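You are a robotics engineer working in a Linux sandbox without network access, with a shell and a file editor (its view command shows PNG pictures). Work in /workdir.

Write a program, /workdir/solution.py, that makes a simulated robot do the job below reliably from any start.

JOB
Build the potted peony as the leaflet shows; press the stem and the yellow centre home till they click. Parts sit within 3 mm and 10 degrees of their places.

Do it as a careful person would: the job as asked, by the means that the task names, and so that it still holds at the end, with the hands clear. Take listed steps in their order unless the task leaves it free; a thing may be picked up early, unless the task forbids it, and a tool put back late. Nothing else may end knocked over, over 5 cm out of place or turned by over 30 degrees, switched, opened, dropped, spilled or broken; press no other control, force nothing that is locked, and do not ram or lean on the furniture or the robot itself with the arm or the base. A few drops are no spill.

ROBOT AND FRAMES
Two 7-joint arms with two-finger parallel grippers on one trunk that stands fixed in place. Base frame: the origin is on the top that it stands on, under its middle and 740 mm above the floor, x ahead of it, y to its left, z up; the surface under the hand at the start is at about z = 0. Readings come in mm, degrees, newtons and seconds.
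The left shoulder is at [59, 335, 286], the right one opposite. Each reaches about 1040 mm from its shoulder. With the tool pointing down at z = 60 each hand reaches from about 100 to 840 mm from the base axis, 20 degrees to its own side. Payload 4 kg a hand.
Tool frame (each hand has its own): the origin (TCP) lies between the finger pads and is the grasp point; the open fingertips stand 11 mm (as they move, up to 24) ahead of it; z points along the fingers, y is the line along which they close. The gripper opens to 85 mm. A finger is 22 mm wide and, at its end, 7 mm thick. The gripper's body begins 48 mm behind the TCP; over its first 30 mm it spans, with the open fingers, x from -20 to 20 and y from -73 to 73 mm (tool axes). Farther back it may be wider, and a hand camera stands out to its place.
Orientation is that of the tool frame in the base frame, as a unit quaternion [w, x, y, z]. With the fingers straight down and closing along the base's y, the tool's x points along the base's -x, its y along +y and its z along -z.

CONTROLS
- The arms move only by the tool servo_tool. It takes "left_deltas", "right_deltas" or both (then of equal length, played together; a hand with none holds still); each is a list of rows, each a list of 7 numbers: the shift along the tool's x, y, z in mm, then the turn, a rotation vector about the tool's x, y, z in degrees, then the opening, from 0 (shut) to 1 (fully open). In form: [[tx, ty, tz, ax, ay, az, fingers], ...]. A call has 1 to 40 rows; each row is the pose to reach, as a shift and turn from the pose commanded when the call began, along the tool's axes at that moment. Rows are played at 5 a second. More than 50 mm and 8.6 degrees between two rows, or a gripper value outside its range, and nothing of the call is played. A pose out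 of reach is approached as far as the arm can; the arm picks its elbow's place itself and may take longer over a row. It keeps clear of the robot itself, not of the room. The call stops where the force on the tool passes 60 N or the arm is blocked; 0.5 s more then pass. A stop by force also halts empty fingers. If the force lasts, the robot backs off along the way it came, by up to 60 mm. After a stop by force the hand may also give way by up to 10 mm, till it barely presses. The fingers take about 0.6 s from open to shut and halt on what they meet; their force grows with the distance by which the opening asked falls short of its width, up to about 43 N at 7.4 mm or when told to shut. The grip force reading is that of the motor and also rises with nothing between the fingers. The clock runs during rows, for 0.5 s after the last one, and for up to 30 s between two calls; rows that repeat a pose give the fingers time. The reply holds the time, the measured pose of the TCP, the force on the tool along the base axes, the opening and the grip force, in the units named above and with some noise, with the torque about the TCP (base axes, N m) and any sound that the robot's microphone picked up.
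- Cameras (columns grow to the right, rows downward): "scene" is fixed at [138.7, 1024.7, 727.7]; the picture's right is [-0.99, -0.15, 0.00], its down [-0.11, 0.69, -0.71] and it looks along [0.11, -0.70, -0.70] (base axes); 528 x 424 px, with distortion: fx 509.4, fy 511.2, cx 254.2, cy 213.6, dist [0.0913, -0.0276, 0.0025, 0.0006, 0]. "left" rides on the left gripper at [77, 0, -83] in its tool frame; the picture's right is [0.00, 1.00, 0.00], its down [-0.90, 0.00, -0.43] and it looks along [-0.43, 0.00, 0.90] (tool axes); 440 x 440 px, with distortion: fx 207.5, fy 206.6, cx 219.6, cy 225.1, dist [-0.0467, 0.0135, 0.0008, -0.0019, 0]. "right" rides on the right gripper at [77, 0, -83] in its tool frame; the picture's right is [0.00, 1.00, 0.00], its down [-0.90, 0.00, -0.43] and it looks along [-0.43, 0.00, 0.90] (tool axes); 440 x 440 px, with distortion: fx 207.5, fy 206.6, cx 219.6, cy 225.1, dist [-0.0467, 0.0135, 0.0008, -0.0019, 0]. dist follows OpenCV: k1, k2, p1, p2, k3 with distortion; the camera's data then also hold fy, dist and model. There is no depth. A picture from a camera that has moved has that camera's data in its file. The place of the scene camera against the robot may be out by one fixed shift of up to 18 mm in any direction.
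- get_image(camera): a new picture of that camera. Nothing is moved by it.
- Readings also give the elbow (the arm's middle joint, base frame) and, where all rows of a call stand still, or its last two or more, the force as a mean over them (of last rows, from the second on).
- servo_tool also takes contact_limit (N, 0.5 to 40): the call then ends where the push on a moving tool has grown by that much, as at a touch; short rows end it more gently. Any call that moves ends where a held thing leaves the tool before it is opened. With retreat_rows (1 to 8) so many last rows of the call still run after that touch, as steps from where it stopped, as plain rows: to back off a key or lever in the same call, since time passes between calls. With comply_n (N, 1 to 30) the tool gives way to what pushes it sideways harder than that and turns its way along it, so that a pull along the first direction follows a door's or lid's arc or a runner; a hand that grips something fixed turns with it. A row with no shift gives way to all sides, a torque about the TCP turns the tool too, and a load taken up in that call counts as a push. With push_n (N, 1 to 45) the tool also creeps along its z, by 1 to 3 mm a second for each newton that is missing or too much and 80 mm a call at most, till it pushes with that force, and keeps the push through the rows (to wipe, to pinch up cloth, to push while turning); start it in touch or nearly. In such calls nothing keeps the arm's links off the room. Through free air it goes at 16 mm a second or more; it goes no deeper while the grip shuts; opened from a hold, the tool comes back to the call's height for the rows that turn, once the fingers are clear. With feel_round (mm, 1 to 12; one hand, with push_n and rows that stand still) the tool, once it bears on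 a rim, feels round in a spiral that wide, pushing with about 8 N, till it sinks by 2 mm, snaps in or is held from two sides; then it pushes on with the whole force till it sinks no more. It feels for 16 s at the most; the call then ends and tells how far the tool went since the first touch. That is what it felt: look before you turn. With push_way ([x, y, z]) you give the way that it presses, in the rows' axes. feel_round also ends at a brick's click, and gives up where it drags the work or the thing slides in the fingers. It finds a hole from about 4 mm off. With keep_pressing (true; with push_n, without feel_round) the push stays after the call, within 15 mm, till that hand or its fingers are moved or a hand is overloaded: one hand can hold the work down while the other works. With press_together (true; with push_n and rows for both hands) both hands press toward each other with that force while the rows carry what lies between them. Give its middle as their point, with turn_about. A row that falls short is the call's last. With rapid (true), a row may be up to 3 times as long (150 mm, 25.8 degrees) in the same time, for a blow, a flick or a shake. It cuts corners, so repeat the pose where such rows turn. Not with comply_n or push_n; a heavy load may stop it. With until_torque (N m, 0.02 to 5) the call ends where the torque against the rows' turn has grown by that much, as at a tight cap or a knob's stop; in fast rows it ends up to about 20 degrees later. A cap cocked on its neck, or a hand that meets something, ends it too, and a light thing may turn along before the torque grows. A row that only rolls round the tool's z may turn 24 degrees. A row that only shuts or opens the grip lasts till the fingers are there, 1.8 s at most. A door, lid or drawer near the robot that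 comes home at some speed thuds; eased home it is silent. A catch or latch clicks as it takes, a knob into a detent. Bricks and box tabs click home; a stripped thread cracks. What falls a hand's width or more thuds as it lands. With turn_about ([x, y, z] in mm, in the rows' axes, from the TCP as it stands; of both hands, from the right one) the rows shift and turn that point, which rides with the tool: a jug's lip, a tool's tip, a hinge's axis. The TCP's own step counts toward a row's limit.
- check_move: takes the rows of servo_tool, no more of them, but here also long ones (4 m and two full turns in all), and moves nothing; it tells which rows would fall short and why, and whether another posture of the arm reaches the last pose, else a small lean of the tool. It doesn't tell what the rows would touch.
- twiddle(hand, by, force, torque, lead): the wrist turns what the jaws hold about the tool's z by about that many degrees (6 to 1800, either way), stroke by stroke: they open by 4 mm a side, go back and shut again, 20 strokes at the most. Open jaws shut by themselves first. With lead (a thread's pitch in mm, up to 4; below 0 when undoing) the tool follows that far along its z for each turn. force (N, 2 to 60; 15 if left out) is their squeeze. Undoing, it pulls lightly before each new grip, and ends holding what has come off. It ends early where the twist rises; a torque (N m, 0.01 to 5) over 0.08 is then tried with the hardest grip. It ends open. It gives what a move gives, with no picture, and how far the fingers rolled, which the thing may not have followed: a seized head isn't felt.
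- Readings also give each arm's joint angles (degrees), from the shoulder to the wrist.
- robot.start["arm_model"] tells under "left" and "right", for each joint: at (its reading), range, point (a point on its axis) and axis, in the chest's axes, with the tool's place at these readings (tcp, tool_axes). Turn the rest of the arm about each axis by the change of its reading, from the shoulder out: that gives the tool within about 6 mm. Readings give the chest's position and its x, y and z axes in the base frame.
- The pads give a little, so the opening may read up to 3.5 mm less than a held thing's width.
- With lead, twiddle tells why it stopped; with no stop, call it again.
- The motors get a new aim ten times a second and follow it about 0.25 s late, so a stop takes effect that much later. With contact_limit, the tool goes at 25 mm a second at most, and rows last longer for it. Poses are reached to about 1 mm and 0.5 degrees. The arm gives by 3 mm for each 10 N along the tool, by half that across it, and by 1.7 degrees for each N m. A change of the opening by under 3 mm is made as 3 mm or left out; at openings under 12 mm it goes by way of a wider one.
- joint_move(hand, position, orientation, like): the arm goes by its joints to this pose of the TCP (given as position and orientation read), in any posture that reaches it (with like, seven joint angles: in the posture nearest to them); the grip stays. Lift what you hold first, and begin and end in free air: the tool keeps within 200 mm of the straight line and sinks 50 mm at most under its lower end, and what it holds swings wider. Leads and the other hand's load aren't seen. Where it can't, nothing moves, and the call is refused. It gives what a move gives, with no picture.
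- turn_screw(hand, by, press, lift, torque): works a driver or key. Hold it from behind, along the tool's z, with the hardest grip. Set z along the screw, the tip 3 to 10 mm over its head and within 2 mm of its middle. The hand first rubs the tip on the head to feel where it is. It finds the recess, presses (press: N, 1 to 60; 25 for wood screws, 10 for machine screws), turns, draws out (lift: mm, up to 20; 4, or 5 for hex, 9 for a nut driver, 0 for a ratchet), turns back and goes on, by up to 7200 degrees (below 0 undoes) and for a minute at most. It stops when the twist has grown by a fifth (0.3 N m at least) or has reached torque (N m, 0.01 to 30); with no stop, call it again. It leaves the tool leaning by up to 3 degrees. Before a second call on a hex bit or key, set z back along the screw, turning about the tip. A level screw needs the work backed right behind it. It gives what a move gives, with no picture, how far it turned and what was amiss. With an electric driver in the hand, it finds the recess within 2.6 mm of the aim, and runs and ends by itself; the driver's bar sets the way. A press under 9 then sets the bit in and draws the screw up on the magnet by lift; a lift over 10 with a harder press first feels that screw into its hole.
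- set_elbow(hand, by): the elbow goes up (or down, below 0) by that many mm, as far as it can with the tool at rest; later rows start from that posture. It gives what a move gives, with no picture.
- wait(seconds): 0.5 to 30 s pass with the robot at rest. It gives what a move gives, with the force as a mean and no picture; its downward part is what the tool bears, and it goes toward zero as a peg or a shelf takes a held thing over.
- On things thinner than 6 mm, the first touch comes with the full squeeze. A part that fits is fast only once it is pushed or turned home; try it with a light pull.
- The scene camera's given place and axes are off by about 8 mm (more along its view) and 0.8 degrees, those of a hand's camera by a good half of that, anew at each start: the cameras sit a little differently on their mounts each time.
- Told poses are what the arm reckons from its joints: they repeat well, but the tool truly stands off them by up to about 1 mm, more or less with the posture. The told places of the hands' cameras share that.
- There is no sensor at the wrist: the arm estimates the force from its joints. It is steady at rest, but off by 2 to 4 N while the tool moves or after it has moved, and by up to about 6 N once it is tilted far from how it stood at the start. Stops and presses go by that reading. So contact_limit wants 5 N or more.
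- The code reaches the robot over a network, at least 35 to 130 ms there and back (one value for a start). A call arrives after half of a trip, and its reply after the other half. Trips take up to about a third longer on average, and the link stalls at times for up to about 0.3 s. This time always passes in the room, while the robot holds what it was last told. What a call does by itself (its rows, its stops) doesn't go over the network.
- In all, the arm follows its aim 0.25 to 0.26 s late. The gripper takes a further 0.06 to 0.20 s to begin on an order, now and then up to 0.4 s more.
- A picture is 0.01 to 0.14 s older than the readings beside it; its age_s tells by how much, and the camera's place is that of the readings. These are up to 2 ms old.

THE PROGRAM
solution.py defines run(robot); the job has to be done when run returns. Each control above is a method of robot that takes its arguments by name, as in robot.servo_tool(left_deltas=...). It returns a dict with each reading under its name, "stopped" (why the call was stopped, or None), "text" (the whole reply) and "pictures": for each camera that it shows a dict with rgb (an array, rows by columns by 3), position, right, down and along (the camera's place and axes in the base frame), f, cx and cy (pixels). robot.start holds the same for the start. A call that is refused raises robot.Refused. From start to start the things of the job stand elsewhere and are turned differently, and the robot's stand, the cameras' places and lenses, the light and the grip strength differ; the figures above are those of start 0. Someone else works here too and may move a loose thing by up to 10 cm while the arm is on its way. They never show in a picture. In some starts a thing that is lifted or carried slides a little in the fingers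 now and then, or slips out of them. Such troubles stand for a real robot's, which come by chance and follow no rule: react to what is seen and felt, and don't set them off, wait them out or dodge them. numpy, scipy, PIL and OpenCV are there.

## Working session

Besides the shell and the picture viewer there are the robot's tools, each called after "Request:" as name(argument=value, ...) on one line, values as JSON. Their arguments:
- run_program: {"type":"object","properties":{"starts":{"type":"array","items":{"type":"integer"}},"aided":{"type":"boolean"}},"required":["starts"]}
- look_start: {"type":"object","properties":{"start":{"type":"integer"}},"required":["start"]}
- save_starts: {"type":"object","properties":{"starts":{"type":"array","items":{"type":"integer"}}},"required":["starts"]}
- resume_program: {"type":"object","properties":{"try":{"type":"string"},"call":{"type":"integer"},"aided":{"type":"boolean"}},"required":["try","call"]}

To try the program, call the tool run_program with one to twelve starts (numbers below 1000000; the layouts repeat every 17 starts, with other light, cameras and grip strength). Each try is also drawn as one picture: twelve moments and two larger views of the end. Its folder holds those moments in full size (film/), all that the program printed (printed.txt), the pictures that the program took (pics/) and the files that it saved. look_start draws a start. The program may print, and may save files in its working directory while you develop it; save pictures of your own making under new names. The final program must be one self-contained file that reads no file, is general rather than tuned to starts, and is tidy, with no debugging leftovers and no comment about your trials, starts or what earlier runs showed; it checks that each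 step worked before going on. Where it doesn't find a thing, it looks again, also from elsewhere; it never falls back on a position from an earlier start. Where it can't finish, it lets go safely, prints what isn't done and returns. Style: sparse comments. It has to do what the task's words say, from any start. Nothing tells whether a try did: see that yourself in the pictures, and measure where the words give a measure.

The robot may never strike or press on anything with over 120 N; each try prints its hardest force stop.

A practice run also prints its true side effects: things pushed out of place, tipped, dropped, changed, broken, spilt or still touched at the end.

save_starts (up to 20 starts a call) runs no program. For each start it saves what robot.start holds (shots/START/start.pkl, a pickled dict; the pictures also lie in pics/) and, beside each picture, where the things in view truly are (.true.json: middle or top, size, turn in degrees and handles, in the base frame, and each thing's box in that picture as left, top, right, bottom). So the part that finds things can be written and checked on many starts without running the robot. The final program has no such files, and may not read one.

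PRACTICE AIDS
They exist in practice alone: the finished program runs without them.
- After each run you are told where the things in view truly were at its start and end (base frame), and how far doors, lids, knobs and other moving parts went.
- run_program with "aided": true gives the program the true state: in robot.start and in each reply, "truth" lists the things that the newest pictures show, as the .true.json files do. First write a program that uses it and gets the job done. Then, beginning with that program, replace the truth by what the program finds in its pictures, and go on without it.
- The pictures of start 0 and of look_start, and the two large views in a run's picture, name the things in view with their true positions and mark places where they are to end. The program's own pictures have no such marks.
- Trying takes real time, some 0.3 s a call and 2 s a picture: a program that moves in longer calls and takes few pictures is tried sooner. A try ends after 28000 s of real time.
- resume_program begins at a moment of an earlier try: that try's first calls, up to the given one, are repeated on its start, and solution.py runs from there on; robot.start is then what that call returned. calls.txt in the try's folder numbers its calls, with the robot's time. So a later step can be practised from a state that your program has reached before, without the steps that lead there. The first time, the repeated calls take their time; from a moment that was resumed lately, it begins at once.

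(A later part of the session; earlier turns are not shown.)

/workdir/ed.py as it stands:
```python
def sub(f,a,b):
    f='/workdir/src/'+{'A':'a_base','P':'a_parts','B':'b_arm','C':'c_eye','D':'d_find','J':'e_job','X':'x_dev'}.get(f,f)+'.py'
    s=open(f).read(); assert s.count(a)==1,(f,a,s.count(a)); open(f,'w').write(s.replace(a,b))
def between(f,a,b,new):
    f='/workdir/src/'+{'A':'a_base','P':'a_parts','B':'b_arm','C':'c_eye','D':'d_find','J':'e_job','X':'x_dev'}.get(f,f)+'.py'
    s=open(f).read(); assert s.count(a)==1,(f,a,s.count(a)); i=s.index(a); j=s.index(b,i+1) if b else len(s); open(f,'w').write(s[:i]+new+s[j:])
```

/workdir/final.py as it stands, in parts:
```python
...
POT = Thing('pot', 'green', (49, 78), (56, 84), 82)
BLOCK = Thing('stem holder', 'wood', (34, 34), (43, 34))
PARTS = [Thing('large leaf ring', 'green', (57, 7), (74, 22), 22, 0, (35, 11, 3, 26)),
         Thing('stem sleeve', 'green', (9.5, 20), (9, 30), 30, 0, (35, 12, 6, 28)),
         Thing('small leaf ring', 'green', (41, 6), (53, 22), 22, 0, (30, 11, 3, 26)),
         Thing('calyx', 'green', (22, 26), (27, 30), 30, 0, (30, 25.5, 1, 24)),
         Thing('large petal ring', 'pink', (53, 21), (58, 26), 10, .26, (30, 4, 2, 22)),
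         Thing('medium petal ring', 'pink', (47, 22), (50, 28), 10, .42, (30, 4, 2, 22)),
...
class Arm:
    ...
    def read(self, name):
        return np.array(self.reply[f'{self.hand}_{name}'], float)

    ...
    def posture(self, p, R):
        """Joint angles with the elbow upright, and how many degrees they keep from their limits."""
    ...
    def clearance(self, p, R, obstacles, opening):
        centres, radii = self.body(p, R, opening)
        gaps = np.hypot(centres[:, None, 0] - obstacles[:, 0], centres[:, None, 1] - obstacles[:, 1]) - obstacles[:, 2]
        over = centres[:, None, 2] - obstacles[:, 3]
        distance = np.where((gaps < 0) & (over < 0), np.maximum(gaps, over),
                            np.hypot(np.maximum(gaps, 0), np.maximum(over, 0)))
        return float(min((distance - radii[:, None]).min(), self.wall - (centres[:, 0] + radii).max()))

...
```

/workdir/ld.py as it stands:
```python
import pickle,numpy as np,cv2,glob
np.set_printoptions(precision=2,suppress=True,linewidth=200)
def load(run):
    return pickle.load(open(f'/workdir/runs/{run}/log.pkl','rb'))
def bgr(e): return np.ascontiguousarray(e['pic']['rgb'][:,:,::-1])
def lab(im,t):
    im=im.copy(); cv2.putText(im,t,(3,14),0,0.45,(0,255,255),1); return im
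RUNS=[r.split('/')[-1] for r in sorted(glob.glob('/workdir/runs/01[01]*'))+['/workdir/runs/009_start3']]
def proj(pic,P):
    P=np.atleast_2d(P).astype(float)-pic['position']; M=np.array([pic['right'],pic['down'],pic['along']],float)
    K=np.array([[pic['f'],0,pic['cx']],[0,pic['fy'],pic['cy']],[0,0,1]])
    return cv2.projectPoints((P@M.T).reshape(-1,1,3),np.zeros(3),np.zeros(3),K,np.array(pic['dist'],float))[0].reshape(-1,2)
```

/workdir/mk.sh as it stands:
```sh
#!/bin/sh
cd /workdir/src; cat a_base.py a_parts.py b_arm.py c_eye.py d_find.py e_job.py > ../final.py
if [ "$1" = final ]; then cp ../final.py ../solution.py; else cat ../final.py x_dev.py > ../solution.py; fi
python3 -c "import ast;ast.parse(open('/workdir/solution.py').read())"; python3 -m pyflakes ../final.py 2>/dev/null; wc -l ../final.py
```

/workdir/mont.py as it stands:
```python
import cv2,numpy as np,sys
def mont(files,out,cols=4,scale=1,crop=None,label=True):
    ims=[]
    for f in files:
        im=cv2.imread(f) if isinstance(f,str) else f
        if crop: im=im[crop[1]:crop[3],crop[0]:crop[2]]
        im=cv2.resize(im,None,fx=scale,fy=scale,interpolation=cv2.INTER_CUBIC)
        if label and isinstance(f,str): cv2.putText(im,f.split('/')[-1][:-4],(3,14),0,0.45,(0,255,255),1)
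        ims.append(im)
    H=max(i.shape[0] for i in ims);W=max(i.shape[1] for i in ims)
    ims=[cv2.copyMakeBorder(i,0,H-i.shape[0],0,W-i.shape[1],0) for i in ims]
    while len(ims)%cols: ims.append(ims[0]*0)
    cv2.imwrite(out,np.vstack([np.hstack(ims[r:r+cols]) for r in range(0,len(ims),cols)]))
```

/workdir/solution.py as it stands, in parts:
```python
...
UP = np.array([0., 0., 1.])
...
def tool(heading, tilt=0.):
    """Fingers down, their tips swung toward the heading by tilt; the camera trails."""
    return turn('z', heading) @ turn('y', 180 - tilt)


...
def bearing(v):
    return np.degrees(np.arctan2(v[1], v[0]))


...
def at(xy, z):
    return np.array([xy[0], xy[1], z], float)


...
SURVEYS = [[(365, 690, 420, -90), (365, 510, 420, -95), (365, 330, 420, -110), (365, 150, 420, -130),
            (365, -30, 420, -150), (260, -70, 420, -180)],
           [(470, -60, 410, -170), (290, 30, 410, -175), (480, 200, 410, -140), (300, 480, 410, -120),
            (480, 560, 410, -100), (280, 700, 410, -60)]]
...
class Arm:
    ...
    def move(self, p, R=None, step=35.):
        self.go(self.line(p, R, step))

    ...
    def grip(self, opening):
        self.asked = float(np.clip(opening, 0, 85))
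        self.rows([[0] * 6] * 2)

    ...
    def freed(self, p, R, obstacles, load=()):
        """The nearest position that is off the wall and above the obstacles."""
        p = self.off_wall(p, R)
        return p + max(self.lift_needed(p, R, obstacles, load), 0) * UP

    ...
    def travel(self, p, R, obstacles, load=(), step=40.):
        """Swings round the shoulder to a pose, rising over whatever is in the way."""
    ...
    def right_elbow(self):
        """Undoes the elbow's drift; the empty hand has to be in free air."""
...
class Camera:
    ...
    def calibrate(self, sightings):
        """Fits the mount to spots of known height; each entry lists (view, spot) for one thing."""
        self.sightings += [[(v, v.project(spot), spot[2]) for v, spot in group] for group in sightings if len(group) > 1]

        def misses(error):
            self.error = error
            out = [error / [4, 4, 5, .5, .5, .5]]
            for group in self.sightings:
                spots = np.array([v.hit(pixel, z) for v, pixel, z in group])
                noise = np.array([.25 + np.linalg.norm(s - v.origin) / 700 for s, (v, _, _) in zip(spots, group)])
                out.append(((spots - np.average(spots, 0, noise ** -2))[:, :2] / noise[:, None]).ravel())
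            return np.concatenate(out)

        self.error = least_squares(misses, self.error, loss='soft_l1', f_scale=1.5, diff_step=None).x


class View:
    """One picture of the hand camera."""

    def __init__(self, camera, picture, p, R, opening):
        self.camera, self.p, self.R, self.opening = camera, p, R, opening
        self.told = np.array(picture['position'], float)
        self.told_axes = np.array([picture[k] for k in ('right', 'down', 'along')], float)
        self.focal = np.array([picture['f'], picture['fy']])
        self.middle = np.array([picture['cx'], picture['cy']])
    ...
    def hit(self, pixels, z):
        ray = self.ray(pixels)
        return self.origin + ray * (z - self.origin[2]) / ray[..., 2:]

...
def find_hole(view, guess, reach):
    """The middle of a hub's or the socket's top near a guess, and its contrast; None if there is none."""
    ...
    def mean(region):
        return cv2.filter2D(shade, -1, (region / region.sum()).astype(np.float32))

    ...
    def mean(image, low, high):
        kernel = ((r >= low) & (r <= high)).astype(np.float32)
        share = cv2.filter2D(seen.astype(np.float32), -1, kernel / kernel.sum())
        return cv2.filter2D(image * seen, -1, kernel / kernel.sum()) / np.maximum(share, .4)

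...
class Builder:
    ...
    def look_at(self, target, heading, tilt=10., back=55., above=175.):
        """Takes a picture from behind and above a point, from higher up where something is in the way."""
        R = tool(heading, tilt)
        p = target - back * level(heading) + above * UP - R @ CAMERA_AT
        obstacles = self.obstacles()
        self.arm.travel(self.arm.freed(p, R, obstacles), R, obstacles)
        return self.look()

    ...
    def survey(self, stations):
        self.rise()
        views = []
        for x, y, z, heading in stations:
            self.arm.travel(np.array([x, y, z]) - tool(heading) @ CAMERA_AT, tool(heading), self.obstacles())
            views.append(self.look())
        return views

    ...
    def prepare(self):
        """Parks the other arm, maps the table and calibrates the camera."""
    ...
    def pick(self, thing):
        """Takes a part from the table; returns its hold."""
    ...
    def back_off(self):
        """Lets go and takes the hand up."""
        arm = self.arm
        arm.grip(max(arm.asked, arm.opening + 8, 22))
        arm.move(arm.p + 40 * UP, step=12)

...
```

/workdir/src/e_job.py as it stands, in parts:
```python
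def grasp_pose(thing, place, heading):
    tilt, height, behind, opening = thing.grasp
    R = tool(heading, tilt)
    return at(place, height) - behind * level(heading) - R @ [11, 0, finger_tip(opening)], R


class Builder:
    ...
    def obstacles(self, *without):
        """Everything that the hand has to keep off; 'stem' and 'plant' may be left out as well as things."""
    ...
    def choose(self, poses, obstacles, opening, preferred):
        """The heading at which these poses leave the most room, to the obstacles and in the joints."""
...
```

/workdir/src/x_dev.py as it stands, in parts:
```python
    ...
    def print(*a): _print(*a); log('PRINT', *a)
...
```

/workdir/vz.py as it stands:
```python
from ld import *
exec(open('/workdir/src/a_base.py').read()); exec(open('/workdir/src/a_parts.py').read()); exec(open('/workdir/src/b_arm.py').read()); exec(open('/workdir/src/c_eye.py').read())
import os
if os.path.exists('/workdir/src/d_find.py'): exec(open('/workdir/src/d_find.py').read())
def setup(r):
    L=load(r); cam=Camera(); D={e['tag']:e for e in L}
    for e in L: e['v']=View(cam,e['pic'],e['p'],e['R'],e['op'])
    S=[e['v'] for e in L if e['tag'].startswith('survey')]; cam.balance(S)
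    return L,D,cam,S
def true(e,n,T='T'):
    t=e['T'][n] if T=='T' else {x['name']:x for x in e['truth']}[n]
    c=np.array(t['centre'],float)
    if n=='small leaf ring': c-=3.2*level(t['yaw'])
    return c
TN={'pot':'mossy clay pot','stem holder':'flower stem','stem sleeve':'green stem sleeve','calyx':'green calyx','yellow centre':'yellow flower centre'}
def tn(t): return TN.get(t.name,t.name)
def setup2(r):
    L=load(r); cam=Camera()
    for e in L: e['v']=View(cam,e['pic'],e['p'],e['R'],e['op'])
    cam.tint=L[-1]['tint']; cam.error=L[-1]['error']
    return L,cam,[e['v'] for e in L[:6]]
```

Request:
run_program(starts=[35,36,37,40,42,43,45,46,48,49,50,41], aided=true)

```text
start 35: the program ran to its end; ended at 468 s after 378 calls; force stops 0; side effects: none; picture: runs/014_start35/film.png
truly, at the start (base frame, mm): mossy clay pot middle [342.0, 220.0, 41.0], turned -91.0 degrees; large leaf ring middle [486.0, 529.0, 11.0], turned 82.0 degrees; green stem sleeve middle [460.0, 226.0, 15.0], turned 14.0 degrees; small leaf ring middle [227.0, -122.0, 11.0], turned -103.0 degrees; green calyx middle [434.0, 394.0, 15.0], turned -175.0 degrees; large petal ring middle [395.0, -60.0, 13.0], turned 109.0 degrees; medium petal ring middle [223.0, 22.0, 14.0], turned 160.0 degrees; small petal ring middle [323.0, 466.0, 14.0], turned -84.0 degrees; tiny petal ring middle [95.0, 180.0, 12.0], turned 117.0 degrees; flower stem middle [309.0, 369.0, 104.0], turned -81.0 degrees; yellow flower centre middle [435.0, 295.0, 13.0], turned -74.0 degrees; drilled block middle [309.0, 369.0, 17.0], turned -81.0 degrees; peony leaflet middle [594.0, 220.0, 133.0], turned -90.0 degrees; red berry cluster middle [378.0, -247.0, 26.0], turned 58.0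 degrees; teal succulent middle [300.0, -247.0, 25.0], turned -16.0 degrees; teal succulent middle [222.0, -247.0, 25.0], turned -90.0 degrees
truly, at the end (base frame, mm): mossy clay pot middle [342.0, 220.0, 41.0], turned -90.0 degrees; large leaf ring middle [342.0, 221.0, 105.0], turned -140.0 degrees; green stem sleeve middle [342.0, 221.0, 131.0], turned -23.0 degrees; small leaf ring middle [345.0, 218.0, 157.0], turned -36.0 degrees; large petal ring middle [340.0, 222.0, 211.0], turned 170.0 degrees; medium petal ring middle [342.0, 221.0, 222.0], turned -155.0 degrees; small petal ring middle [342.0, 220.0, 232.0], turned -65.0 degrees; tiny petal ring middle [341.0, 220.0, 240.0], turned -157.0 degrees; yellow flower centre middle [342.0, 220.0, 253.0], turned -122.0 degrees; wreath ring middle [335.0, -541.0, 13.0], turned -90.0 degrees; peony leaflet middle [594.0, 220.0, 133.0], turned -90.0 degrees; drilled block middle [310.0, 369.0, 17.0], turned -81.0 degrees; drilled board middle [300.0, -795.0, 9.0], turned -90.0 degrees; pine cone middle [222.0, -323.0, 30.0], turned -53.0 degrees; cream rose middle [300.0, -323.0, 26.0], turned 21.0 degrees
Again: the small leaf ring has moved or does not stand upright
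Again: the small leaf ring is not where it was
The peony is built.

start 36: the program ran to its end; ended at 505 s after 404 calls; force stops 0; side effects: none; picture: runs/014_start36/film.png
truly, at the start (base frame, mm): mossy clay pot middle [345.0, 384.0, 41.0], turned -97.0 degrees; large leaf ring middle [322.0, 660.0, 11.0], turned 90.0 degrees; green stem sleeve middle [584.0, 110.0, 15.0], turned -154.0 degrees; small leaf ring middle [255.0, 25.0, 11.0], turned 119.0 degrees; green calyx middle [256.0, 278.0, 15.0], turned -12.0 degrees; large petal ring middle [466.0, 242.0, 13.0], turned 1.0 degrees; medium petal ring middle [477.0, 369.0, 14.0], turned 4.0 degrees; small petal ring middle [159.0, 432.0, 14.0], turned 91.0 degrees; tiny petal ring middle [157.0, 569.0, 12.0], turned -50.0 degrees; flower stem middle [268.0, 521.0, 104.0], turned -106.0 degrees; yellow flower centre middle [131.0, 238.0, 13.0], turned -87.0 degrees; drilled block middle [268.0, 521.0, 17.0], turned -106.0 degrees; teal succulent middle [350.0, -97.0, 25.0], turned -16.0 degrees; red berry cluster middle [428.0, -97.0, 26.0], turned 58.0 degrees; teal succulent middle [272.0, -97.0, 25.0], turned -90.0 degrees; cream rose middle [350.0, -173.0, 26.0], turned 21.0 degrees
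truly, at the end (base frame, mm): mossy clay pot middle [343.0, 383.0, 41.0], turned -96.0 degrees; large leaf ring middle [343.0, 383.0, 105.0], turned -6.0 degrees; small leaf ring middle [339.0, 383.0, 157.0], turned -179.0 degrees; green calyx middle [343.0, 383.0, 183.0], turned 139.0 degrees; large petal ring middle [342.0, 384.0, 211.0], turned 169.0 degrees; medium petal ring middle [343.0, 383.0, 222.0], turned 10.0 degrees; small petal ring middle [343.0, 383.0, 232.0], turned 98.0 degrees; tiny petal ring middle [343.0, 382.0, 240.0], turned -117.0 degrees; yellow flower centre middle [343.0, 383.0, 253.0], turned 43.0 degrees; drilled board middle [350.0, -645.0, 9.0], turned -90.0 degrees; drilled block middle [268.0, 521.0, 17.0], turned -106.0 degrees; peony leaflet middle [644.0, 370.0, 133.0], turned -90.0 degrees; wreath ring middle [385.0, -391.0, 13.0], turned -90.0 degrees
Again: the tiny petal ring is not between the fingers
Again: the tiny petal ring is not where it was
The peony is built.

start 37: the simulator could not run this start; take another

start 40: the simulator could not run this start; take another

start 42: the program ran to its end; ended at 503 s after 373 calls; force stops 0; side effects: none; picture: runs/014_start42/film.png
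truly, at the start (base frame, mm): mossy clay pot middle [377.0, 377.0, 41.0], turned -105.0 degrees; large leaf ring middle [380.0, 650.0, 11.0], turned 80.0 degrees; green stem sleeve middle [239.0, 424.0, 15.0], turned 80.0 degrees; small leaf ring middle [150.0, 123.0, 11.0], turned -161.0 degrees; green calyx middle [263.0, 480.0, 15.0], turned -170.0 degrees; large petal ring middle [445.0, 126.0, 13.0], turned 0.0 degrees; medium petal ring middle [283.0, 237.0, 14.0], turned -2.0 degrees; small petal ring middle [154.0, 659.0, 14.0], turned -73.0 degrees; tiny petal ring middle [397.0, 239.0, 12.0], turned 100.0 degrees; flower stem middle [383.0, 504.0, 104.0], turned -104.0 degrees; yellow flower centre middle [478.0, 257.0, 13.0], turned 102.0 degrees; drilled block middle [383.0, 504.0, 17.0], turned -104.0 degrees; peony leaflet middle [628.0, 336.0, 133.0], turned -90.0 degrees; teal succulent middle [350.0, -97.0, 25.0], turned -16.0 degrees; red berry cluster middle [428.0, -97.0, 26.0], turned 58.0 degrees; teal succulent middle [272.0, -97.0, 25.0], turned -90.0 degrees
truly, at the end (base frame, mm): mossy clay pot middle [377.0, 377.0, 41.0], turned -105.0 degrees; large leaf ring middle [377.0, 377.0, 105.0], turned 172.0 degrees; green stem sleeve middle [377.0, 377.0, 131.0], turned 84.0 degrees; small leaf ring middle [377.0, 373.0, 157.0], turned -78.0 degrees; green calyx middle [377.0, 377.0, 183.0], turned 172.0 degrees; large petal ring middle [376.0, 378.0, 211.0], turned 156.0 degrees; medium petal ring middle [377.0, 377.0, 222.0], turned 109.0 degrees; small petal ring middle [377.0, 377.0, 232.0], turned -134.0 degrees; tiny petal ring middle [377.0, 376.0, 240.0], turned -85.0 degrees; yellow flower centre middle [377.0, 377.0, 253.0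], turned -47.0 degrees; drilled block middle [383.0, 504.0, 17.0], turned -104.0 degrees; peony leaflet middle [628.0, 336.0, 133.0], turned -90.0 degrees; drilled board middle [350.0, -645.0, 9.0], turned -90.0 degrees; wreath ring middle [385.0, -391.0, 13.0], turned -90.0 degrees
The peony is built.

start 43: the program ran to its end; ended at 444 s after 348 calls; force stops 0; side effects: none; picture: runs/014_start43/film.png
truly, at the start (base frame, mm): mossy clay pot middle [397.0, 246.0, 41.0], turned 46.0 degrees; large leaf ring middle [440.0, 536.0, 11.0], turned -169.0 degrees; green stem sleeve middle [391.0, -7.0, 15.0], turned -95.0 degrees; small leaf ring middle [230.0, -65.0, 11.0], turned 110.0 degrees; green calyx middle [229.0, 481.0, 15.0], turned -37.0 degrees; large petal ring middle [463.0, 81.0, 13.0], turned -84.0 degrees; medium petal ring middle [168.0, 90.0, 14.0], turned -127.0 degrees; small petal ring middle [114.0, 508.0, 14.0], turned -112.0 degrees; tiny petal ring middle [257.0, 315.0, 12.0], turned -74.0 degrees; flower stem middle [358.0, 397.0, 104.0], turned -99.0 degrees; yellow flower centre middle [257.0, 203.0, 13.0], turned 39.0 degrees; teal succulent middle [350.0, -197.0, 25.0], turned -16.0 degrees; red berry cluster middle [428.0, -197.0, 26.0], turned 58.0 degrees; drilled block middle [358.0, 397.0, 17.0], turned -99.0 degrees; teal succulent middle [272.0, -197.0, 25.0], turned -90.0 degrees; peony leaflet middle [644.0, 270.0, 133.0], turned -90.0 degrees
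truly, at the end (base frame, mm): mossy clay pot middle [397.0, 246.0, 41.0], turned 46.0 degrees; large leaf ring middle [396.0, 246.0, 105.0], turned -54.0 degrees; green stem sleeve middle [396.0, 246.0, 131.0], turned 9.0 degrees; small leaf ring middle [392.0, 246.0, 157.0], turned 170.0 degrees; green calyx middle [396.0, 246.0, 183.0], turned -92.0 degrees; large petal ring middle [398.0, 246.0, 211.0], turned 46.0 degrees; medium petal ring middle [397.0, 246.0, 222.0], turned -64.0 degrees; small petal ring middle [397.0, 246.0, 232.0], turned -102.0 degrees; tiny petal ring middle [397.0, 245.0, 240.0], turned -91.0 degrees; yellow flower centre middle [397.0, 246.0, 253.0], turned -172.0 degrees; peony leaflet middle [644.0, 270.0, 133.0], turned -90.0 degrees; drilled block middle [358.0, 397.0, 17.0], turned -99.0 degrees; wreath ring middle [385.0, -491.0, 13.0], turned -90.0 degrees; drilled board middle [350.0, -745.0, 9.0], turned -90.0 degrees
The peony is built.

start 45: the program ran to its end; ended at 493 s after 358 calls; force stops 0; side effects: none; picture: runs/014_start45/film.png
truly, at the start (base frame, mm): mossy clay pot middle [381.0, 360.0, 41.0], turned -160.0 degrees; large leaf ring middle [377.0, 645.0, 11.0], turned 159.0 degrees; green stem sleeve middle [133.0, 256.0, 15.0], turned 7.0 degrees; small leaf ring middle [265.0, 30.0, 11.0], turned 99.0 degrees; green calyx middle [187.0, 538.0, 15.0], turned 106.0 degrees; large petal ring middle [476.0, 35.0, 13.0], turned 178.0 degrees; medium petal ring middle [401.0, 177.0, 14.0], turned -3.0 degrees; small petal ring middle [79.0, 619.0, 14.0], turned -139.0 degrees; tiny petal ring middle [248.0, 290.0, 12.0], turned 172.0 degrees; flower stem middle [301.0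, 502.0, 104.0], turned -85.0 degrees; yellow flower centre middle [509.0, 251.0, 13.0], turned 13.0 degrees; drilled block middle [301.0, 502.0, 17.0], turned -85.0 degrees; teal succulent middle [350.0, -97.0, 25.0], turned -16.0 degrees; red berry cluster middle [428.0, -97.0, 26.0], turned 58.0 degrees; teal succulent middle [272.0, -97.0, 25.0], turned -90.0 degrees; cream rose middle [350.0, -173.0, 26.0], turned 21.0 degrees
truly, at the end (base frame, mm): mossy clay pot middle [381.0, 361.0, 41.0], turned -160.0 degrees; large leaf ring middle [381.0, 361.0, 105.0], turned 49.0 degrees; green stem sleeve middle [381.0, 361.0, 131.0], turned 100.0 degrees; small leaf ring middle [377.0, 362.0, 157.0], turned 170.0 degrees; green calyx middle [381.0, 361.0, 183.0], turned 56.0 degrees; large petal ring middle [381.0, 359.0, 211.0], turned -70.0 degrees; medium petal ring middle [381.0, 361.0, 222.0], turned 107.0 degrees; small petal ring middle [381.0, 361.0, 232.0], turned 146.0 degrees; tiny petal ring middle [381.0, 360.0, 240.0], turned -22.0 degrees; yellow flower centre middle [381.0, 361.0, 253.0], turned -123.0 degrees; drilled board middle [350.0, -645.0, 9.0], turned -90.0 degrees; peony leaflet middle [639.0, 343.0, 133.0], turned -90.0 degrees; drilled block middle [300.0, 502.0, 17.0], turned -85.0 degrees; wreath ring middle [385.0, -391.0, 13.0], turned -90.0 degrees
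The peony is built.

start 46: the program ran to its end; ended at 455 s after 373 calls; force stops 0; side effects: none; picture: runs/014_start46/film.png
truly, at the start (base frame, mm): mossy clay pot middle [345.0, 251.0, 41.0], turned 180.0 degrees; large leaf ring middle [401.0, 505.0, 11.0], turned -112.0 degrees; green stem sleeve middle [347.0, 148.0, 15.0], turned -140.0 degrees; small leaf ring middle [266.0, -72.0, 11.0], turned -8.0 degrees; green calyx middle [294.0, 352.0, 15.0], turned -101.0 degrees; large petal ring middle [450.0, 15.0, 13.0], turned 172.0 degrees; medium petal ring middle [222.0, 105.0, 14.0], turned 92.0 degrees; small petal ring middle [169.0, 459.0, 14.0], turned -34.0 degrees; tiny petal ring middle [214.0, 235.0, 12.0], turned 14.0 degrees; flower stem middle [478.0, 327.0, 104.0], turned -118.0 degrees; yellow flower centre middle [464.0, 172.0, 13.0], turned -157.0 degrees; teal succulent middle [350.0, -197.0, 25.0], turned -16.0 degrees; red berry cluster middle [428.0, -197.0, 26.0], turned 58.0 degrees; teal succulent middle [272.0, -197.0, 25.0], turned -90.0 degrees; drilled block middle [478.0, 327.0, 17.0], turned -118.0 degrees; peony leaflet middle [638.0, 289.0, 133.0], turned -90.0 degrees
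truly, at the end (base frame, mm): mossy clay pot middle [346.0, 251.0, 41.0], turned 180.0 degrees; large leaf ring middle [346.0, 251.0, 105.0], turned -100.0 degrees; small leaf ring middle [349.0, 254.0, 157.0], turned 41.0 degrees; large petal ring middle [345.0, 249.0, 211.0], turned -115.0 degrees; medium petal ring middle [346.0, 250.0, 222.0], turned 148.0 degrees; small petal ring middle [346.0, 251.0, 232.0], turned -87.0 degrees; tiny petal ring middle [345.0, 250.0, 240.0], turned 174.0 degrees; yellow flower centre middle [346.0, 251.0, 253.0], turned -7.0 degrees; drilled block middle [480.0, 326.0, 17.0], turned -118.0 degrees; wreath ring middle [385.0, -491.0, 13.0], turned -90.0 degrees; drilled board middle [350.0, -745.0, 9.0], turned -90.0 degrees; peony leaflet middle [638.0, 289.0, 133.0], turned -90.0 degrees
The peony is built.

start 48: the program ran to its end; ended at 295 s after 225 calls; force stops 0; side effects: none; picture: runs/014_start48/film.png
truly, at the start (base frame, mm): mossy clay pot middle [263.0, 217.0, 41.0], turned -75.0 degrees; large leaf ring middle [371.0, 498.0, 11.0], turned -17.0 degrees; green stem sleeve middle [196.0, 317.0, 15.0], turned 72.0 degrees; small leaf ring middle [417.0, 56.0, 11.0], turned 90.0 degrees; green calyx middle [64.0, 169.0, 15.0], turned -93.0 degrees; large petal ring middle [235.0, -69.0, 13.0], turned -156.0 degrees; medium petal ring middle [155.0, 74.0, 14.0], turned 87.0 degrees; small petal ring middle [143.0, 468.0, 14.0], turned -62.0 degrees; tiny petal ring middle [228.0, 566.0, 12.0], turned -7.0 degrees; flower stem middle [405.0, 322.0, 104.0], turned -92.0 degrees; yellow flower centre middle [125.0, 252.0, 13.0], turned -27.0 degrees; drilled block middle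 [405.0, 322.0, 17.0], turned -92.0 degrees; peony leaflet middle [594.0, 220.0, 133.0], turned -90.0 degrees; red berry cluster middle [378.0, -247.0, 26.0], turned 58.0 degrees; teal succulent middle [300.0, -247.0, 25.0], turned -16.0 degrees; teal succulent middle [222.0, -247.0, 25.0], turned -90.0 degrees
truly, at the end (base frame, mm): mossy clay pot middle [263.0, 217.0, 41.0], turned -75.0 degrees; large leaf ring middle [263.0, 216.0, 105.0], turned 75.0 degrees; green stem sleeve middle [263.0, 216.0, 131.0], turned 49.0 degrees; small leaf ring middle [260.0, 215.0, 157.0], turned -165.0 degrees; green calyx middle [287.0, 404.0, 15.0], turned -156.0 degrees; large petal ring middle [235.0, -69.0, 13.0], turned -156.0 degrees; medium petal ring middle [155.0, 74.0, 14.0], turned 87.0 degrees; small petal ring middle [143.0, 468.0, 14.0], turned -62.0 degrees; tiny petal ring middle [228.0, 566.0, 12.0], turned -7.0 degrees; flower stem middle [263.0, 217.0, 152.0], turned -120.0 degrees; yellow flower centre middle [125.0, 252.0, 13.0], turned -27.0 degrees; wreath ring middle [335.0, -541.0, 13.0], turned -90.0 degrees; drilled board middle [300.0, -795.0, 9.0], turned -90.0 degrees; pine cone middle [222.0, -323.0, 30.0], turned -53.0 degrees; drilled block middle [405.0, 322.0, 17.0], turned -92.0 degrees; cream rose middle [300.0, -323.0, 26.0], turned 21.0 degrees
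Again: the small leaf ring is not between the fingers
Again: the small leaf ring is not where it was
Again: stopped in row 17 (left hand): the held thing left the tool; the commanded pose is now the measured one
Not finished: the calyx is not to be seen
Not on the stem: calyx, large petal ring, medium petal ring, small petal ring, tiny petal ring, yellow centre

start 49: the simulator could not run this start; take another

start 50: the program ran to its end; ended at 506 s after 401 calls; force stops 0; side effects: none; picture: runs/014_start50/film.png
truly, at the start (base frame, mm): mossy clay pot middle [404.0, 399.0, 41.0], turned 159.0 degrees; large leaf ring middle [380.0, 663.0, 11.0], turned -108.0 degrees; green stem sleeve middle [367.0, 521.0, 15.0], turned -164.0 degrees; small leaf ring middle [150.0, 197.0, 11.0], turned 12.0 degrees; green calyx middle [45.0, 563.0, 15.0], turned -26.0 degrees; large petal ring middle [423.0, 241.0, 13.0], turned -179.0 degrees; medium petal ring middle [196.0, 335.0, 14.0], turned -14.0 degrees; small petal ring middle [134.0, 704.0, 14.0], turned 131.0 degrees; tiny petal ring middle [240.0, 631.0, 12.0], turned -176.0 degrees; flower stem middle [216.0, 477.0, 104.0], turned -71.0 degrees; yellow flower centre middle [289.0, 451.0, 13.0], turned -62.0 degrees; red berry cluster middle [378.0, -47.0, 26.0], turned 58.0 degrees; teal succulent middle [300.0, -47.0, 25.0], turned -16.0 degrees; teal succulent middle [378.0, -123.0, 25.0], turned 95.0 degrees; cream rose middle [300.0, -123.0, 26.0], turned 21.0 degrees; teal succulent middle [222.0, -47.0, 25.0], turned -90.0 degrees
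truly, at the end (base frame, mm): mossy clay pot middle [405.0, 400.0, 41.0], turned 159.0 degrees; large leaf ring middle [405.0, 400.0, 105.0], turned -179.0 degrees; green stem sleeve middle [405.0, 400.0, 131.0], turned -173.0 degrees; small leaf ring middle [404.0, 404.0, 157.0], turned 100.0 degrees; green calyx middle [405.0, 400.0, 183.0], turned -100.0 degrees; large petal ring middle [406.0, 399.0, 211.0], turned 2.0 degrees; medium petal ring middle [405.0, 400.0, 222.0], turned 101.0 degrees; small petal ring middle [404.0, 400.0, 232.0], turned 55.0 degrees; tiny petal ring middle [404.0, 400.0, 240.0], turned 137.0 degrees; yellow flower centre middle [405.0, 400.0, 253.0], turned -119.0 degrees; peony leaflet middle [598.0, 403.0, 133.0], turned -90.0 degrees; drilled board middle [300.0, -595.0, 9.0], turned -90.0 degrees; drilled block middle [216.0, 477.0, 17.0], turned -71.0 degrees; square post middle [264.0, -832.0, 11.0], turned -90.0 degrees
Again: the tiny petal ring does not go over the tip
The peony is built.

start 41: the program ran to its end; ended at 431 s after 352 calls; force stops 0; side effects: none; picture: runs/014_start41/film.png
truly, at the start (base frame, mm): mossy clay pot middle [451.0, 118.0, 41.0], turned -128.0 degrees; large leaf ring middle [431.0, 386.0, 11.0], turned -98.0 degrees; green stem sleeve middle [481.0, 12.0, 15.0], turned 64.0 degrees; small leaf ring middle [118.0, -202.0, 11.0], turned -75.0 degrees; green calyx middle [307.0, 453.0, 15.0], turned -179.0 degrees; large petal ring middle [434.0, -89.0, 13.0], turned 177.0 degrees; medium petal ring middle [295.0, -47.0, 14.0], turned -6.0 degrees; small petal ring middle [125.0, 89.0, 14.0], turned -176.0 degrees; tiny petal ring middle [240.0, 119.0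, 12.0], turned -77.0 degrees; flower stem middle [261.0, 273.0, 104.0], turned -126.0 degrees; yellow flower centre middle [52.0, 171.0, 13.0], turned -83.0 degrees; peony leaflet middle [648.0, 124.0, 133.0], turned -90.0 degrees; drilled block middle [261.0, 273.0, 17.0], turned -126.0 degrees; teal succulent middle [350.0, -347.0, 25.0], turned -16.0 degrees; red berry cluster middle [428.0, -347.0, 26.0], turned 58.0 degrees; teal succulent middle [272.0, -347.0, 25.0], turned -90.0 degrees
truly, at the end (base frame, mm): mossy clay pot middle [451.0, 119.0, 41.0], turned -128.0 degrees; large leaf ring middle [451.0, 120.0, 105.0], turned -79.0 degrees; green stem sleeve middle [451.0, 120.0, 131.0], turned -149.0 degrees; small leaf ring middle [455.0, 119.0, 157.0], turned -12.0 degrees; large petal ring middle [452.0, 118.0, 211.0], turned -43.0 degrees; medium petal ring middle [451.0, 120.0, 222.0], turned 39.0 degrees; small petal ring middle [451.0, 120.0, 232.0], turned -111.0 degrees; tiny petal ring middle [451.0, 119.0, 240.0], turned -79.0 degrees; yellow flower centre middle [451.0, 119.0, 253.0], turned 17.0 degrees; peony leaflet middle [648.0, 124.0, 133.0], turned -90.0 degrees; pine cone middle [272.0, -423.0, 30.0], turned -53.0 degrees; wreath ring middle [385.0, -641.0, 13.0], turned -90.0 degrees; cream rose middle [350.0, -423.0, 26.0], turned 21.0 degrees; teal succulent middle [428.0, -423.0, 25.0], turned 95.0 degrees; teal succulent middle [272.0, -347.0, 25.0], turned -90.0 degrees; drilled block middle [261.0, 273.0, 17.0], turned -126.0 degrees
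The peony is built.
```

```bash
cd /workdir && ls -d runs/014*; ls runs/014_start37 runs/014_start40 2>&1 | head; grep -A5 "picked calyx" runs/014_start48/log.txt | cut -c1-160; grep -A16 "picked tiny" runs/014_start50/log.txt | cut -c1-120; grep -h "short 1[0-9]\|short [2-9][0-9]\|short [6-9]\." runs/014*/log.txt | sort -k7 | head -30; python3 - <<'E'
from ld import *
L=load('014_start48'); print(L[-1]['T']['green calyx'])
from mont import mont
ims=[]
for e in L[-12:]:
    t=[x for x in e['truth'] if x['name']=='green calyx']
    if t:
        c=proj(e['pic'],t[0]['centre'])[0].astype(int); im=cv2.copyMakeBorder(bgr(e),40,40,40,40,0)
        ims.append(cv2.resize(im[c[1]:c[1]+80,c[0]:c[0]+80],None,fx=3,fy=3,interpolation=cv2.INTER_CUBIC))
mont(ims[:6],'v/a.png',cols=6,label=False)
E
```

```text
runs/014_start35
runs/014_start36
runs/014_start37
runs/014_start40
runs/014_start41
runs/014_start42
runs/014_start43
runs/014_start45
runs/014_start46
runs/014_start48
runs/014_start49
runs/014_start50
runs/014_start37:
log.txt
pics
printed.txt
solution.py

runs/014_start40:
log.txt
pics
printed.txt
258 picked calyx [ 64.1 169.5] w 16.8 foot [23.2  0.  46.4] pic 40
258   heading rel -112 room 21 clear 87
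262   !! [220.3, 273.2, 334.7] 0.0 stopped in row 17 (left hand): the held thing left the tool; the commanded pose is now the measured one ['heard: thud']
262 PRINT Again: stopped in row 17 (left hand): the held thing left the tool; the commanded pose is now the measured one
295 PRINT Not finished: the calyx is not to be seen
295 PRINT Not on the stem: calyx, large petal ring, medium petal ring, small petal ring, tiny petal ring, yellow centre
395 picked tiny petal ring [241.  630.4] w 53.5 foot [10.6  0.  24.7] pic 63
395   heading rel -112 room 25 clear 95
402   follow 0.34 [-2.  -0.7  0.5  1.8 -0.5]
402   stem [405.3 400.1] pic 65
404   follow 0.21 [-2.  -0.7  0.5  1.8 -0.5]
409   feel True short 12.9 z 274.9 thread
411 PRINT Again: the tiny petal ring does not go over the tip
417   feel True short 7.2 z 25.9 put_back
422   heading rel -120 room 63 clear 43
437   feel False short -0.1 z 27.1 pick
440 picked tiny petal ring [246.2 629.9] w 52.8 foot [11.1  0.  25.4] pic 69
440   heading rel -112 room 25 clear 95
446   follow 0.55 [0. 0. 0. 0. 0.]
446   stem [405. 400.] pic 71
449   follow 0.43 [0. 0. 0. 0. 0.]
455   feel False short -0.0 z 263.5 thread
459   threaded False
461   mounted True
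462   heading rel -72 room 7 clear 7
481   feel False short -0.5 z 35.4 pick
484 picked yellow centre [289.4 451.1] w 23.8 foot [11.1  0.  34.9] pic 76
484   heading rel -112 room 23 clear 109
490   follow 0.45 [0. 0. 0. 0. 0.]
490   stem [405.2 400. ] pic 78
494   follow 0.44 [0. 0. 0. 0. 0.]
500   !! [406.0, 407.3, 275.3] 23.8 stopped in row 5 (left hand): the force on the tool changed by as much as was asked;
500   feel True short 4.5 z 275.3 thread
153   feel True short 25.6 z 142.2 stack_height
115   feel True short 77.4 z 204.6 thread
202   feel True short 25.9 z 205.4 thread
76   feel True short 12.7 z 223.7 set_stem
80   feel True short 13.0 z 224.0 set_stem
76   feel True short 13.2 z 224.2 set_stem
73   feel True short 13.4 z 224.4 set_stem
75   feel True short 13.4 z 224.4 set_stem
77   feel True short 13.6 z 224.6 set_stem
78   feel True short 13.6 z 224.6 set_stem
77   feel True short 13.8 z 224.8 set_stem
81   feel True short 14.0 z 225.0 set_stem
72   feel True short 14.2 z 225.2 set_stem
74   feel True short 14.6 z 225.6 set_stem
80   feel True short 16.3 z 227.3 set_stem
417   feel True short 7.2 z 25.9 put_back
409   feel True short 12.9 z 274.9 thread
482   feel True short 6.2 z 277.5 thread
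327   feel True short 44.0 z 281.1 thread
{'name': 'green calyx', 'centre': [287.0, 404.0, 15.0], 'size': [52.0, 45.0, 30.0], 'yaw': -156.0, 'tilt': 63, 'foot_top_z': [-22.0, 51.0]}Traceback (most recent call last):
  File "<stdin>", line 9, in <module>
cv2.error: OpenCV(4.12.0) /io/opencv/modules/imgproc/src/resize.cpp:4208: error: (-215:Assertion failed) !ssize.empty() in function 'resize'
```

View /workdir/v/a.png

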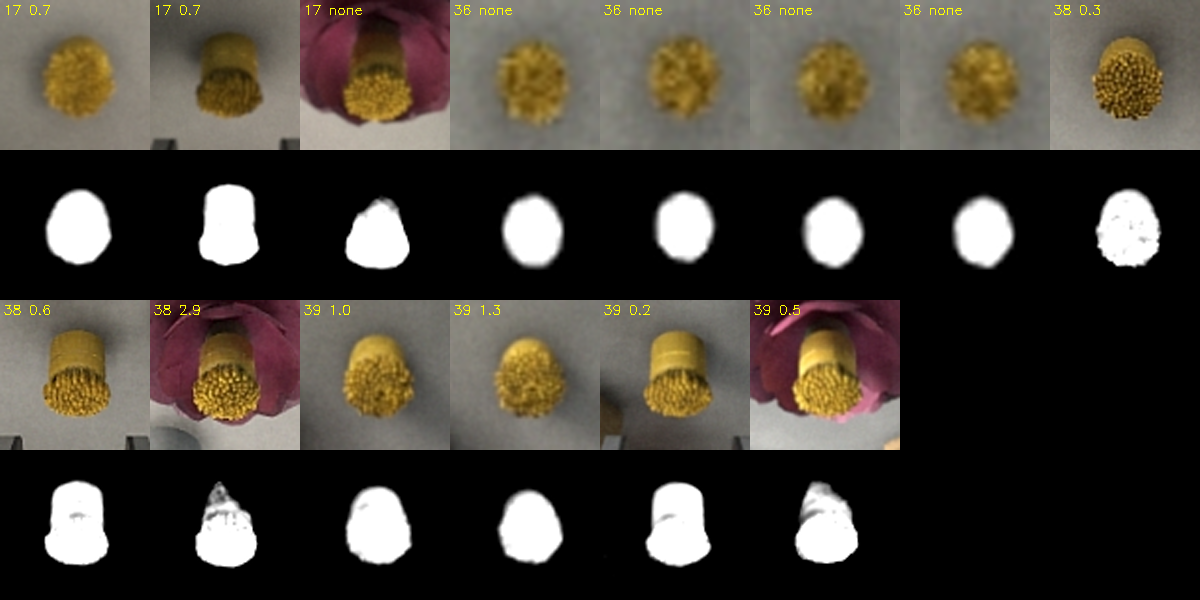

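```bash
cd /workdir && for r in 37 40 49; do tail -n 2 runs/014_start$r/log.txt | cut -c1-150; cat runs/014_start$r/printed.txt | tail -3; ls runs/014_start$r/pics | wc -l; done; df -h /workdir | tail -1; du -sh runs; free -m
```

```text
448   threaded True
450   heading rel -248 room 4 clear -21
Again: the large petal ring is not where it was
140
439   !! [447.9, 313.2, 275.2] 23.5 stopped in row 5 (left hand): the force on the tool changed by as much as was asked; the commanded pose now li ['h
439   feel True short 4.6 z 275.2 thread
Again: the medium petal ring is not where it was
150
431 picked yellow centre [394.6 116. ] w 23.9 foot [11.8  0.  35.3] pic 71
431   heading rel -112 room 23 clear 75
Again: the stem sleeve is not between the fingers
Again: the stem sleeve is not where it was
150
/dev/vda        252G  4.4G   77G   6% /
3.0G	runs
               total        used        free      shared  buff/cache   available
Mem:            3984         365        3315          13         533        3619
Swap:              0           0           0
```

```bash
dmesg 2>/dev/null | grep -i "oom\|killed" | tail -5 | cut -c1-220; cd /workdir; grep -n "heading" runs/014_start37/log.txt | tail -3; grep -h "heading rel" runs/014*/log.txt runs/013*/log.txt| awk '$6<4 || $8<12' | head -30
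```

```text
69:408   heading rel -120 room 30 clear 50
72:429   heading rel -112 room 26 clear 123
78:450   heading rel -248 room 4 clear -21
85   heading rel -296 room 70 clear 1
134   heading rel -80 room 70 clear -2
299   heading rel -112 room 59 clear 11
323   heading rel -216 room 29 clear -7
450   heading rel -248 room 4 clear -21
439   heading rel -320 room 40 clear 10
228   heading rel -152 room 3 clear 22
462   heading rel -72 room 7 clear 7
125   heading rel -264 room 8 clear 9
227   heading rel -144 room 3 clear 20
82   heading rel -296 room 70 clear 3
131   heading rel -80 room 70 clear -1
137   heading rel -240 room 51 clear 6
327   heading rel -216 room 29 clear -8
252   heading rel -320 room 38 clear 7
392   heading rel -104 room 61 clear 10
```

```bash
cd /workdir && cat > lay.py <<'E'
from vz import *
import json,types
exec(open('/workdir/src/e_job.py').read())
def layouts():
    try: return pickle.load(open('/workdir/lay.pkl','rb'))
    except Exception: pass
    out={}
    for r in RUNS:
        L=load(r); n=int(r.split('start')[1]); T={}
        for e in L[:12]:
            for t in e['truth'] or []: T.setdefault(t['name'],t)
        out[n]=T
    pickle.dump(out,open('/workdir/lay.pkl','wb')); return out
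START=pickle.load(open('/workdir/shots/0/start.pkl','rb'))
def builder(T):
    b=Builder(types.SimpleNamespace(start=START))
    for t in PARTS+[POT,BLOCK]: b.places[t]=np.array(T[tn(t)]['centre'][:2],float)
    lf=T['peony leaflet']['centre']; foot=lf[0]-96
    b.fixed+=[[foot+18+back,lf[1]+25+side,26,min(275,2*back+30)] for back in range(0,170,20) for side in np.linspace(-235,195,15)]
    b.arm.wall=foot+195
    return b
E
cat > w6.py <<'E'
from lay import *
for n,T in sorted(layouts().items()):
    b=builder(T); b.planted=True
    for th in PARTS:
        res=[]
        for tilt in (th.grasp[0],15,0,-15,45):
            t2=th._replace(grasp=(tilt,)+th.grasp[1:]); O=b.obstacles(th)
            f=lambda h:[grasp_pose(t2,b.places[th],h)]
            h=b.choose(f,O,th.grasp[3],-120); p,R=f(h)[0]
            c=b.arm.clearance(p,R,O,th.grasp[3]); res.append((int(c),int(b.arm.posture(p,R)[1])))
            if len(res)==1:
                if c>12 and res[0][1]>4: break
                w=min(O,key=lambda o:b.arm.clearance(p,R,o[None],th.grasp[3]))
        else: print(n,th.name,b.places[th],res,w)
        b.built.append(th); del b.places[th]
E
python3 w6.py
```

```text
0 stem sleeve [224. 341.] [(10, 8), (-8, 0), (9, -31), (3, -22), (17, 26)] [349. 380.  74. 116.]
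0 calyx [161. 355.] [(20, 3), (6, -25), (-6, -58), (5, -23), (22, 30)] [349. 380.  74. 116.]
1 stem sleeve [460. 226.] [(-3, 70), (-1, 69), (0, 48), (-3, 34), (-8, 65)] [536.   255.71  26.    70.  ]
3 tiny petal ring [209. 346.] [(-16, 0), (-17, -10), (-1, -39), (-19, -13), (8, 4)] [330. 380.  74. 116.]
3 yellow centre [119. 272.] [(25, 1), (-11, -34), (-24, -90), (-18, -36), (30, 33)] [ 60. 330.  55. 330.]
5 yellow centre [482. 326.] [(8, 61), (11, 71), (12, 49), (10, 25), (8, 56)] [583.   357.14  26.    70.  ]
10 yellow centre [209. 311.] [(-15, -4), (-30, -7), (-10, -38), (-5, -39), (8, 5)] [316. 320.  74. 116.]
12 tiny petal ring [214. 235.] [(11, 10), (-7, 7), (3, -25), (13, -10), (18, 36)] [345. 251.  74. 116.]
13 stem sleeve [217. 341.] [(7, 6), (4, -6), (20, -34), (0, -16), (22, 15)] [360. 351.  74. 116.]
13 tiny petal ring [498. 296.] [(0, 57), (4, 23), (7, 50), (2, 44), (4, 69)] [567.   280.14  26.    30.  ]
14 yellow centre [125. 252.] [(10, -3), (0, -26), (-10, -67), (0, -28), (3, 33)] [263. 217.  74. 116.]
15 calyx [155. 358.] [(21, 3), (2, -28), (-10, -61), (0, -25), (32, 31)] [263. 247.  74. 116.]
16 yellow centre [289. 451.] [(6, 6), (7, 13), (6, 9), (0, 3), (3, 48)] [216. 477.  43.  34.]
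```

```bash
cd /workdir && python3 - <<'E'
from ed import *
between('C',"        self.sightings += [[(v","class View:",'''        self.sightings += [[(v.told, v.told_axes, v.axes @ (spot - v.origin), spot[2]) for v, spot in group]
                           for group in sightings if len(group) > 1]

        def misses(error):
            out, swing = [error / [4, 4, 5, .5, .5, .5]], Rotation.from_rotvec(error[3:], degrees=True).as_matrix()
            for group in self.sightings:
                origins = np.array([told + error[:3] @ axes for told, axes, _, _ in group])
                rays = np.array([local @ swing @ axes for _, axes, local, _ in group])
                rays *= (group[0][3] - origins[:, 2:]) / rays[:, 2:]
                spots, noise = origins + rays, .25 + np.linalg.norm(rays, axis=1) / 700
                out.append(((spots - np.average(spots, 0, noise ** -2))[:, :2] / noise[:, None]).ravel())
            return np.concatenate(out)

        self.error = least_squares(misses, self.error, loss='soft_l1', f_scale=1.5).x


''')
sub('J','''        self.places[POT] = np.mean([v.hit(pixel, z)[:2] for v, pixel, z in self.camera.sightings[-1]], axis=0) \\
            if len(sightings) > 1 else self.places[POT]
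''','''        if sightings:
            self.places[POT] = find_hole(*sightings[-1], 8)[0][:2]
''')
sub('C',"Fits the mount to spots of known height; each entry lists (view, spot) for one thing.","Fits the mount to spots of known height; each entry lists (view, spot) for one of them.")
E
cat > src/x_drop.py <<'E'

def _build(self):
    self.prepare(); arm = self.arm
    def shots(place):
        az = bearing(at(place,0) - arm.shoulder)
        for h,t,b,a in ((-180,-15,10,190),(-270,10,100,150),(-90,10,100,150)):
            self.look_at(at(place,10), az+h, t, b, a)
    for k, thing in enumerate(PARTS):
      try:
        hold = self.pick(thing); place = self.places[thing]
        rot = 85 if k in (1, 8) else (ROT if k == 3 else 125)
        az = bearing(at(place,0) - arm.shoulder)
        def pose(h, z=max(thing.size[0], 14) + 25):
            R = tool(h, thing.grasp[0] - rot); return at(place, z) - R @ hold.middle, R
        h = self.choose(lambda h: [pose(h)], self.obstacles(thing), 85, -180)
        p, R = pose(h); p = arm.freed(p, R, self.obstacles(thing))
        arm.travel(p, R, self.obstacles(thing), hold.load)
        arm.grip(85); arm.move(arm.p - 70 * R[:, 2] + 20 * UP, step=20); arm.move(arm.p + 60 * UP)
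        self.places[thing] = place
        shots(place); arm.right_elbow()
      except Trouble as t: print(thing.name, t); self.back_off()
    self.survey(SURVEYS[0])
ROT = 85
Builder.build = _build
E
./mk.sh; cat src/x_drop.py >> solution.py
```

```text
1176 ../final.py
```

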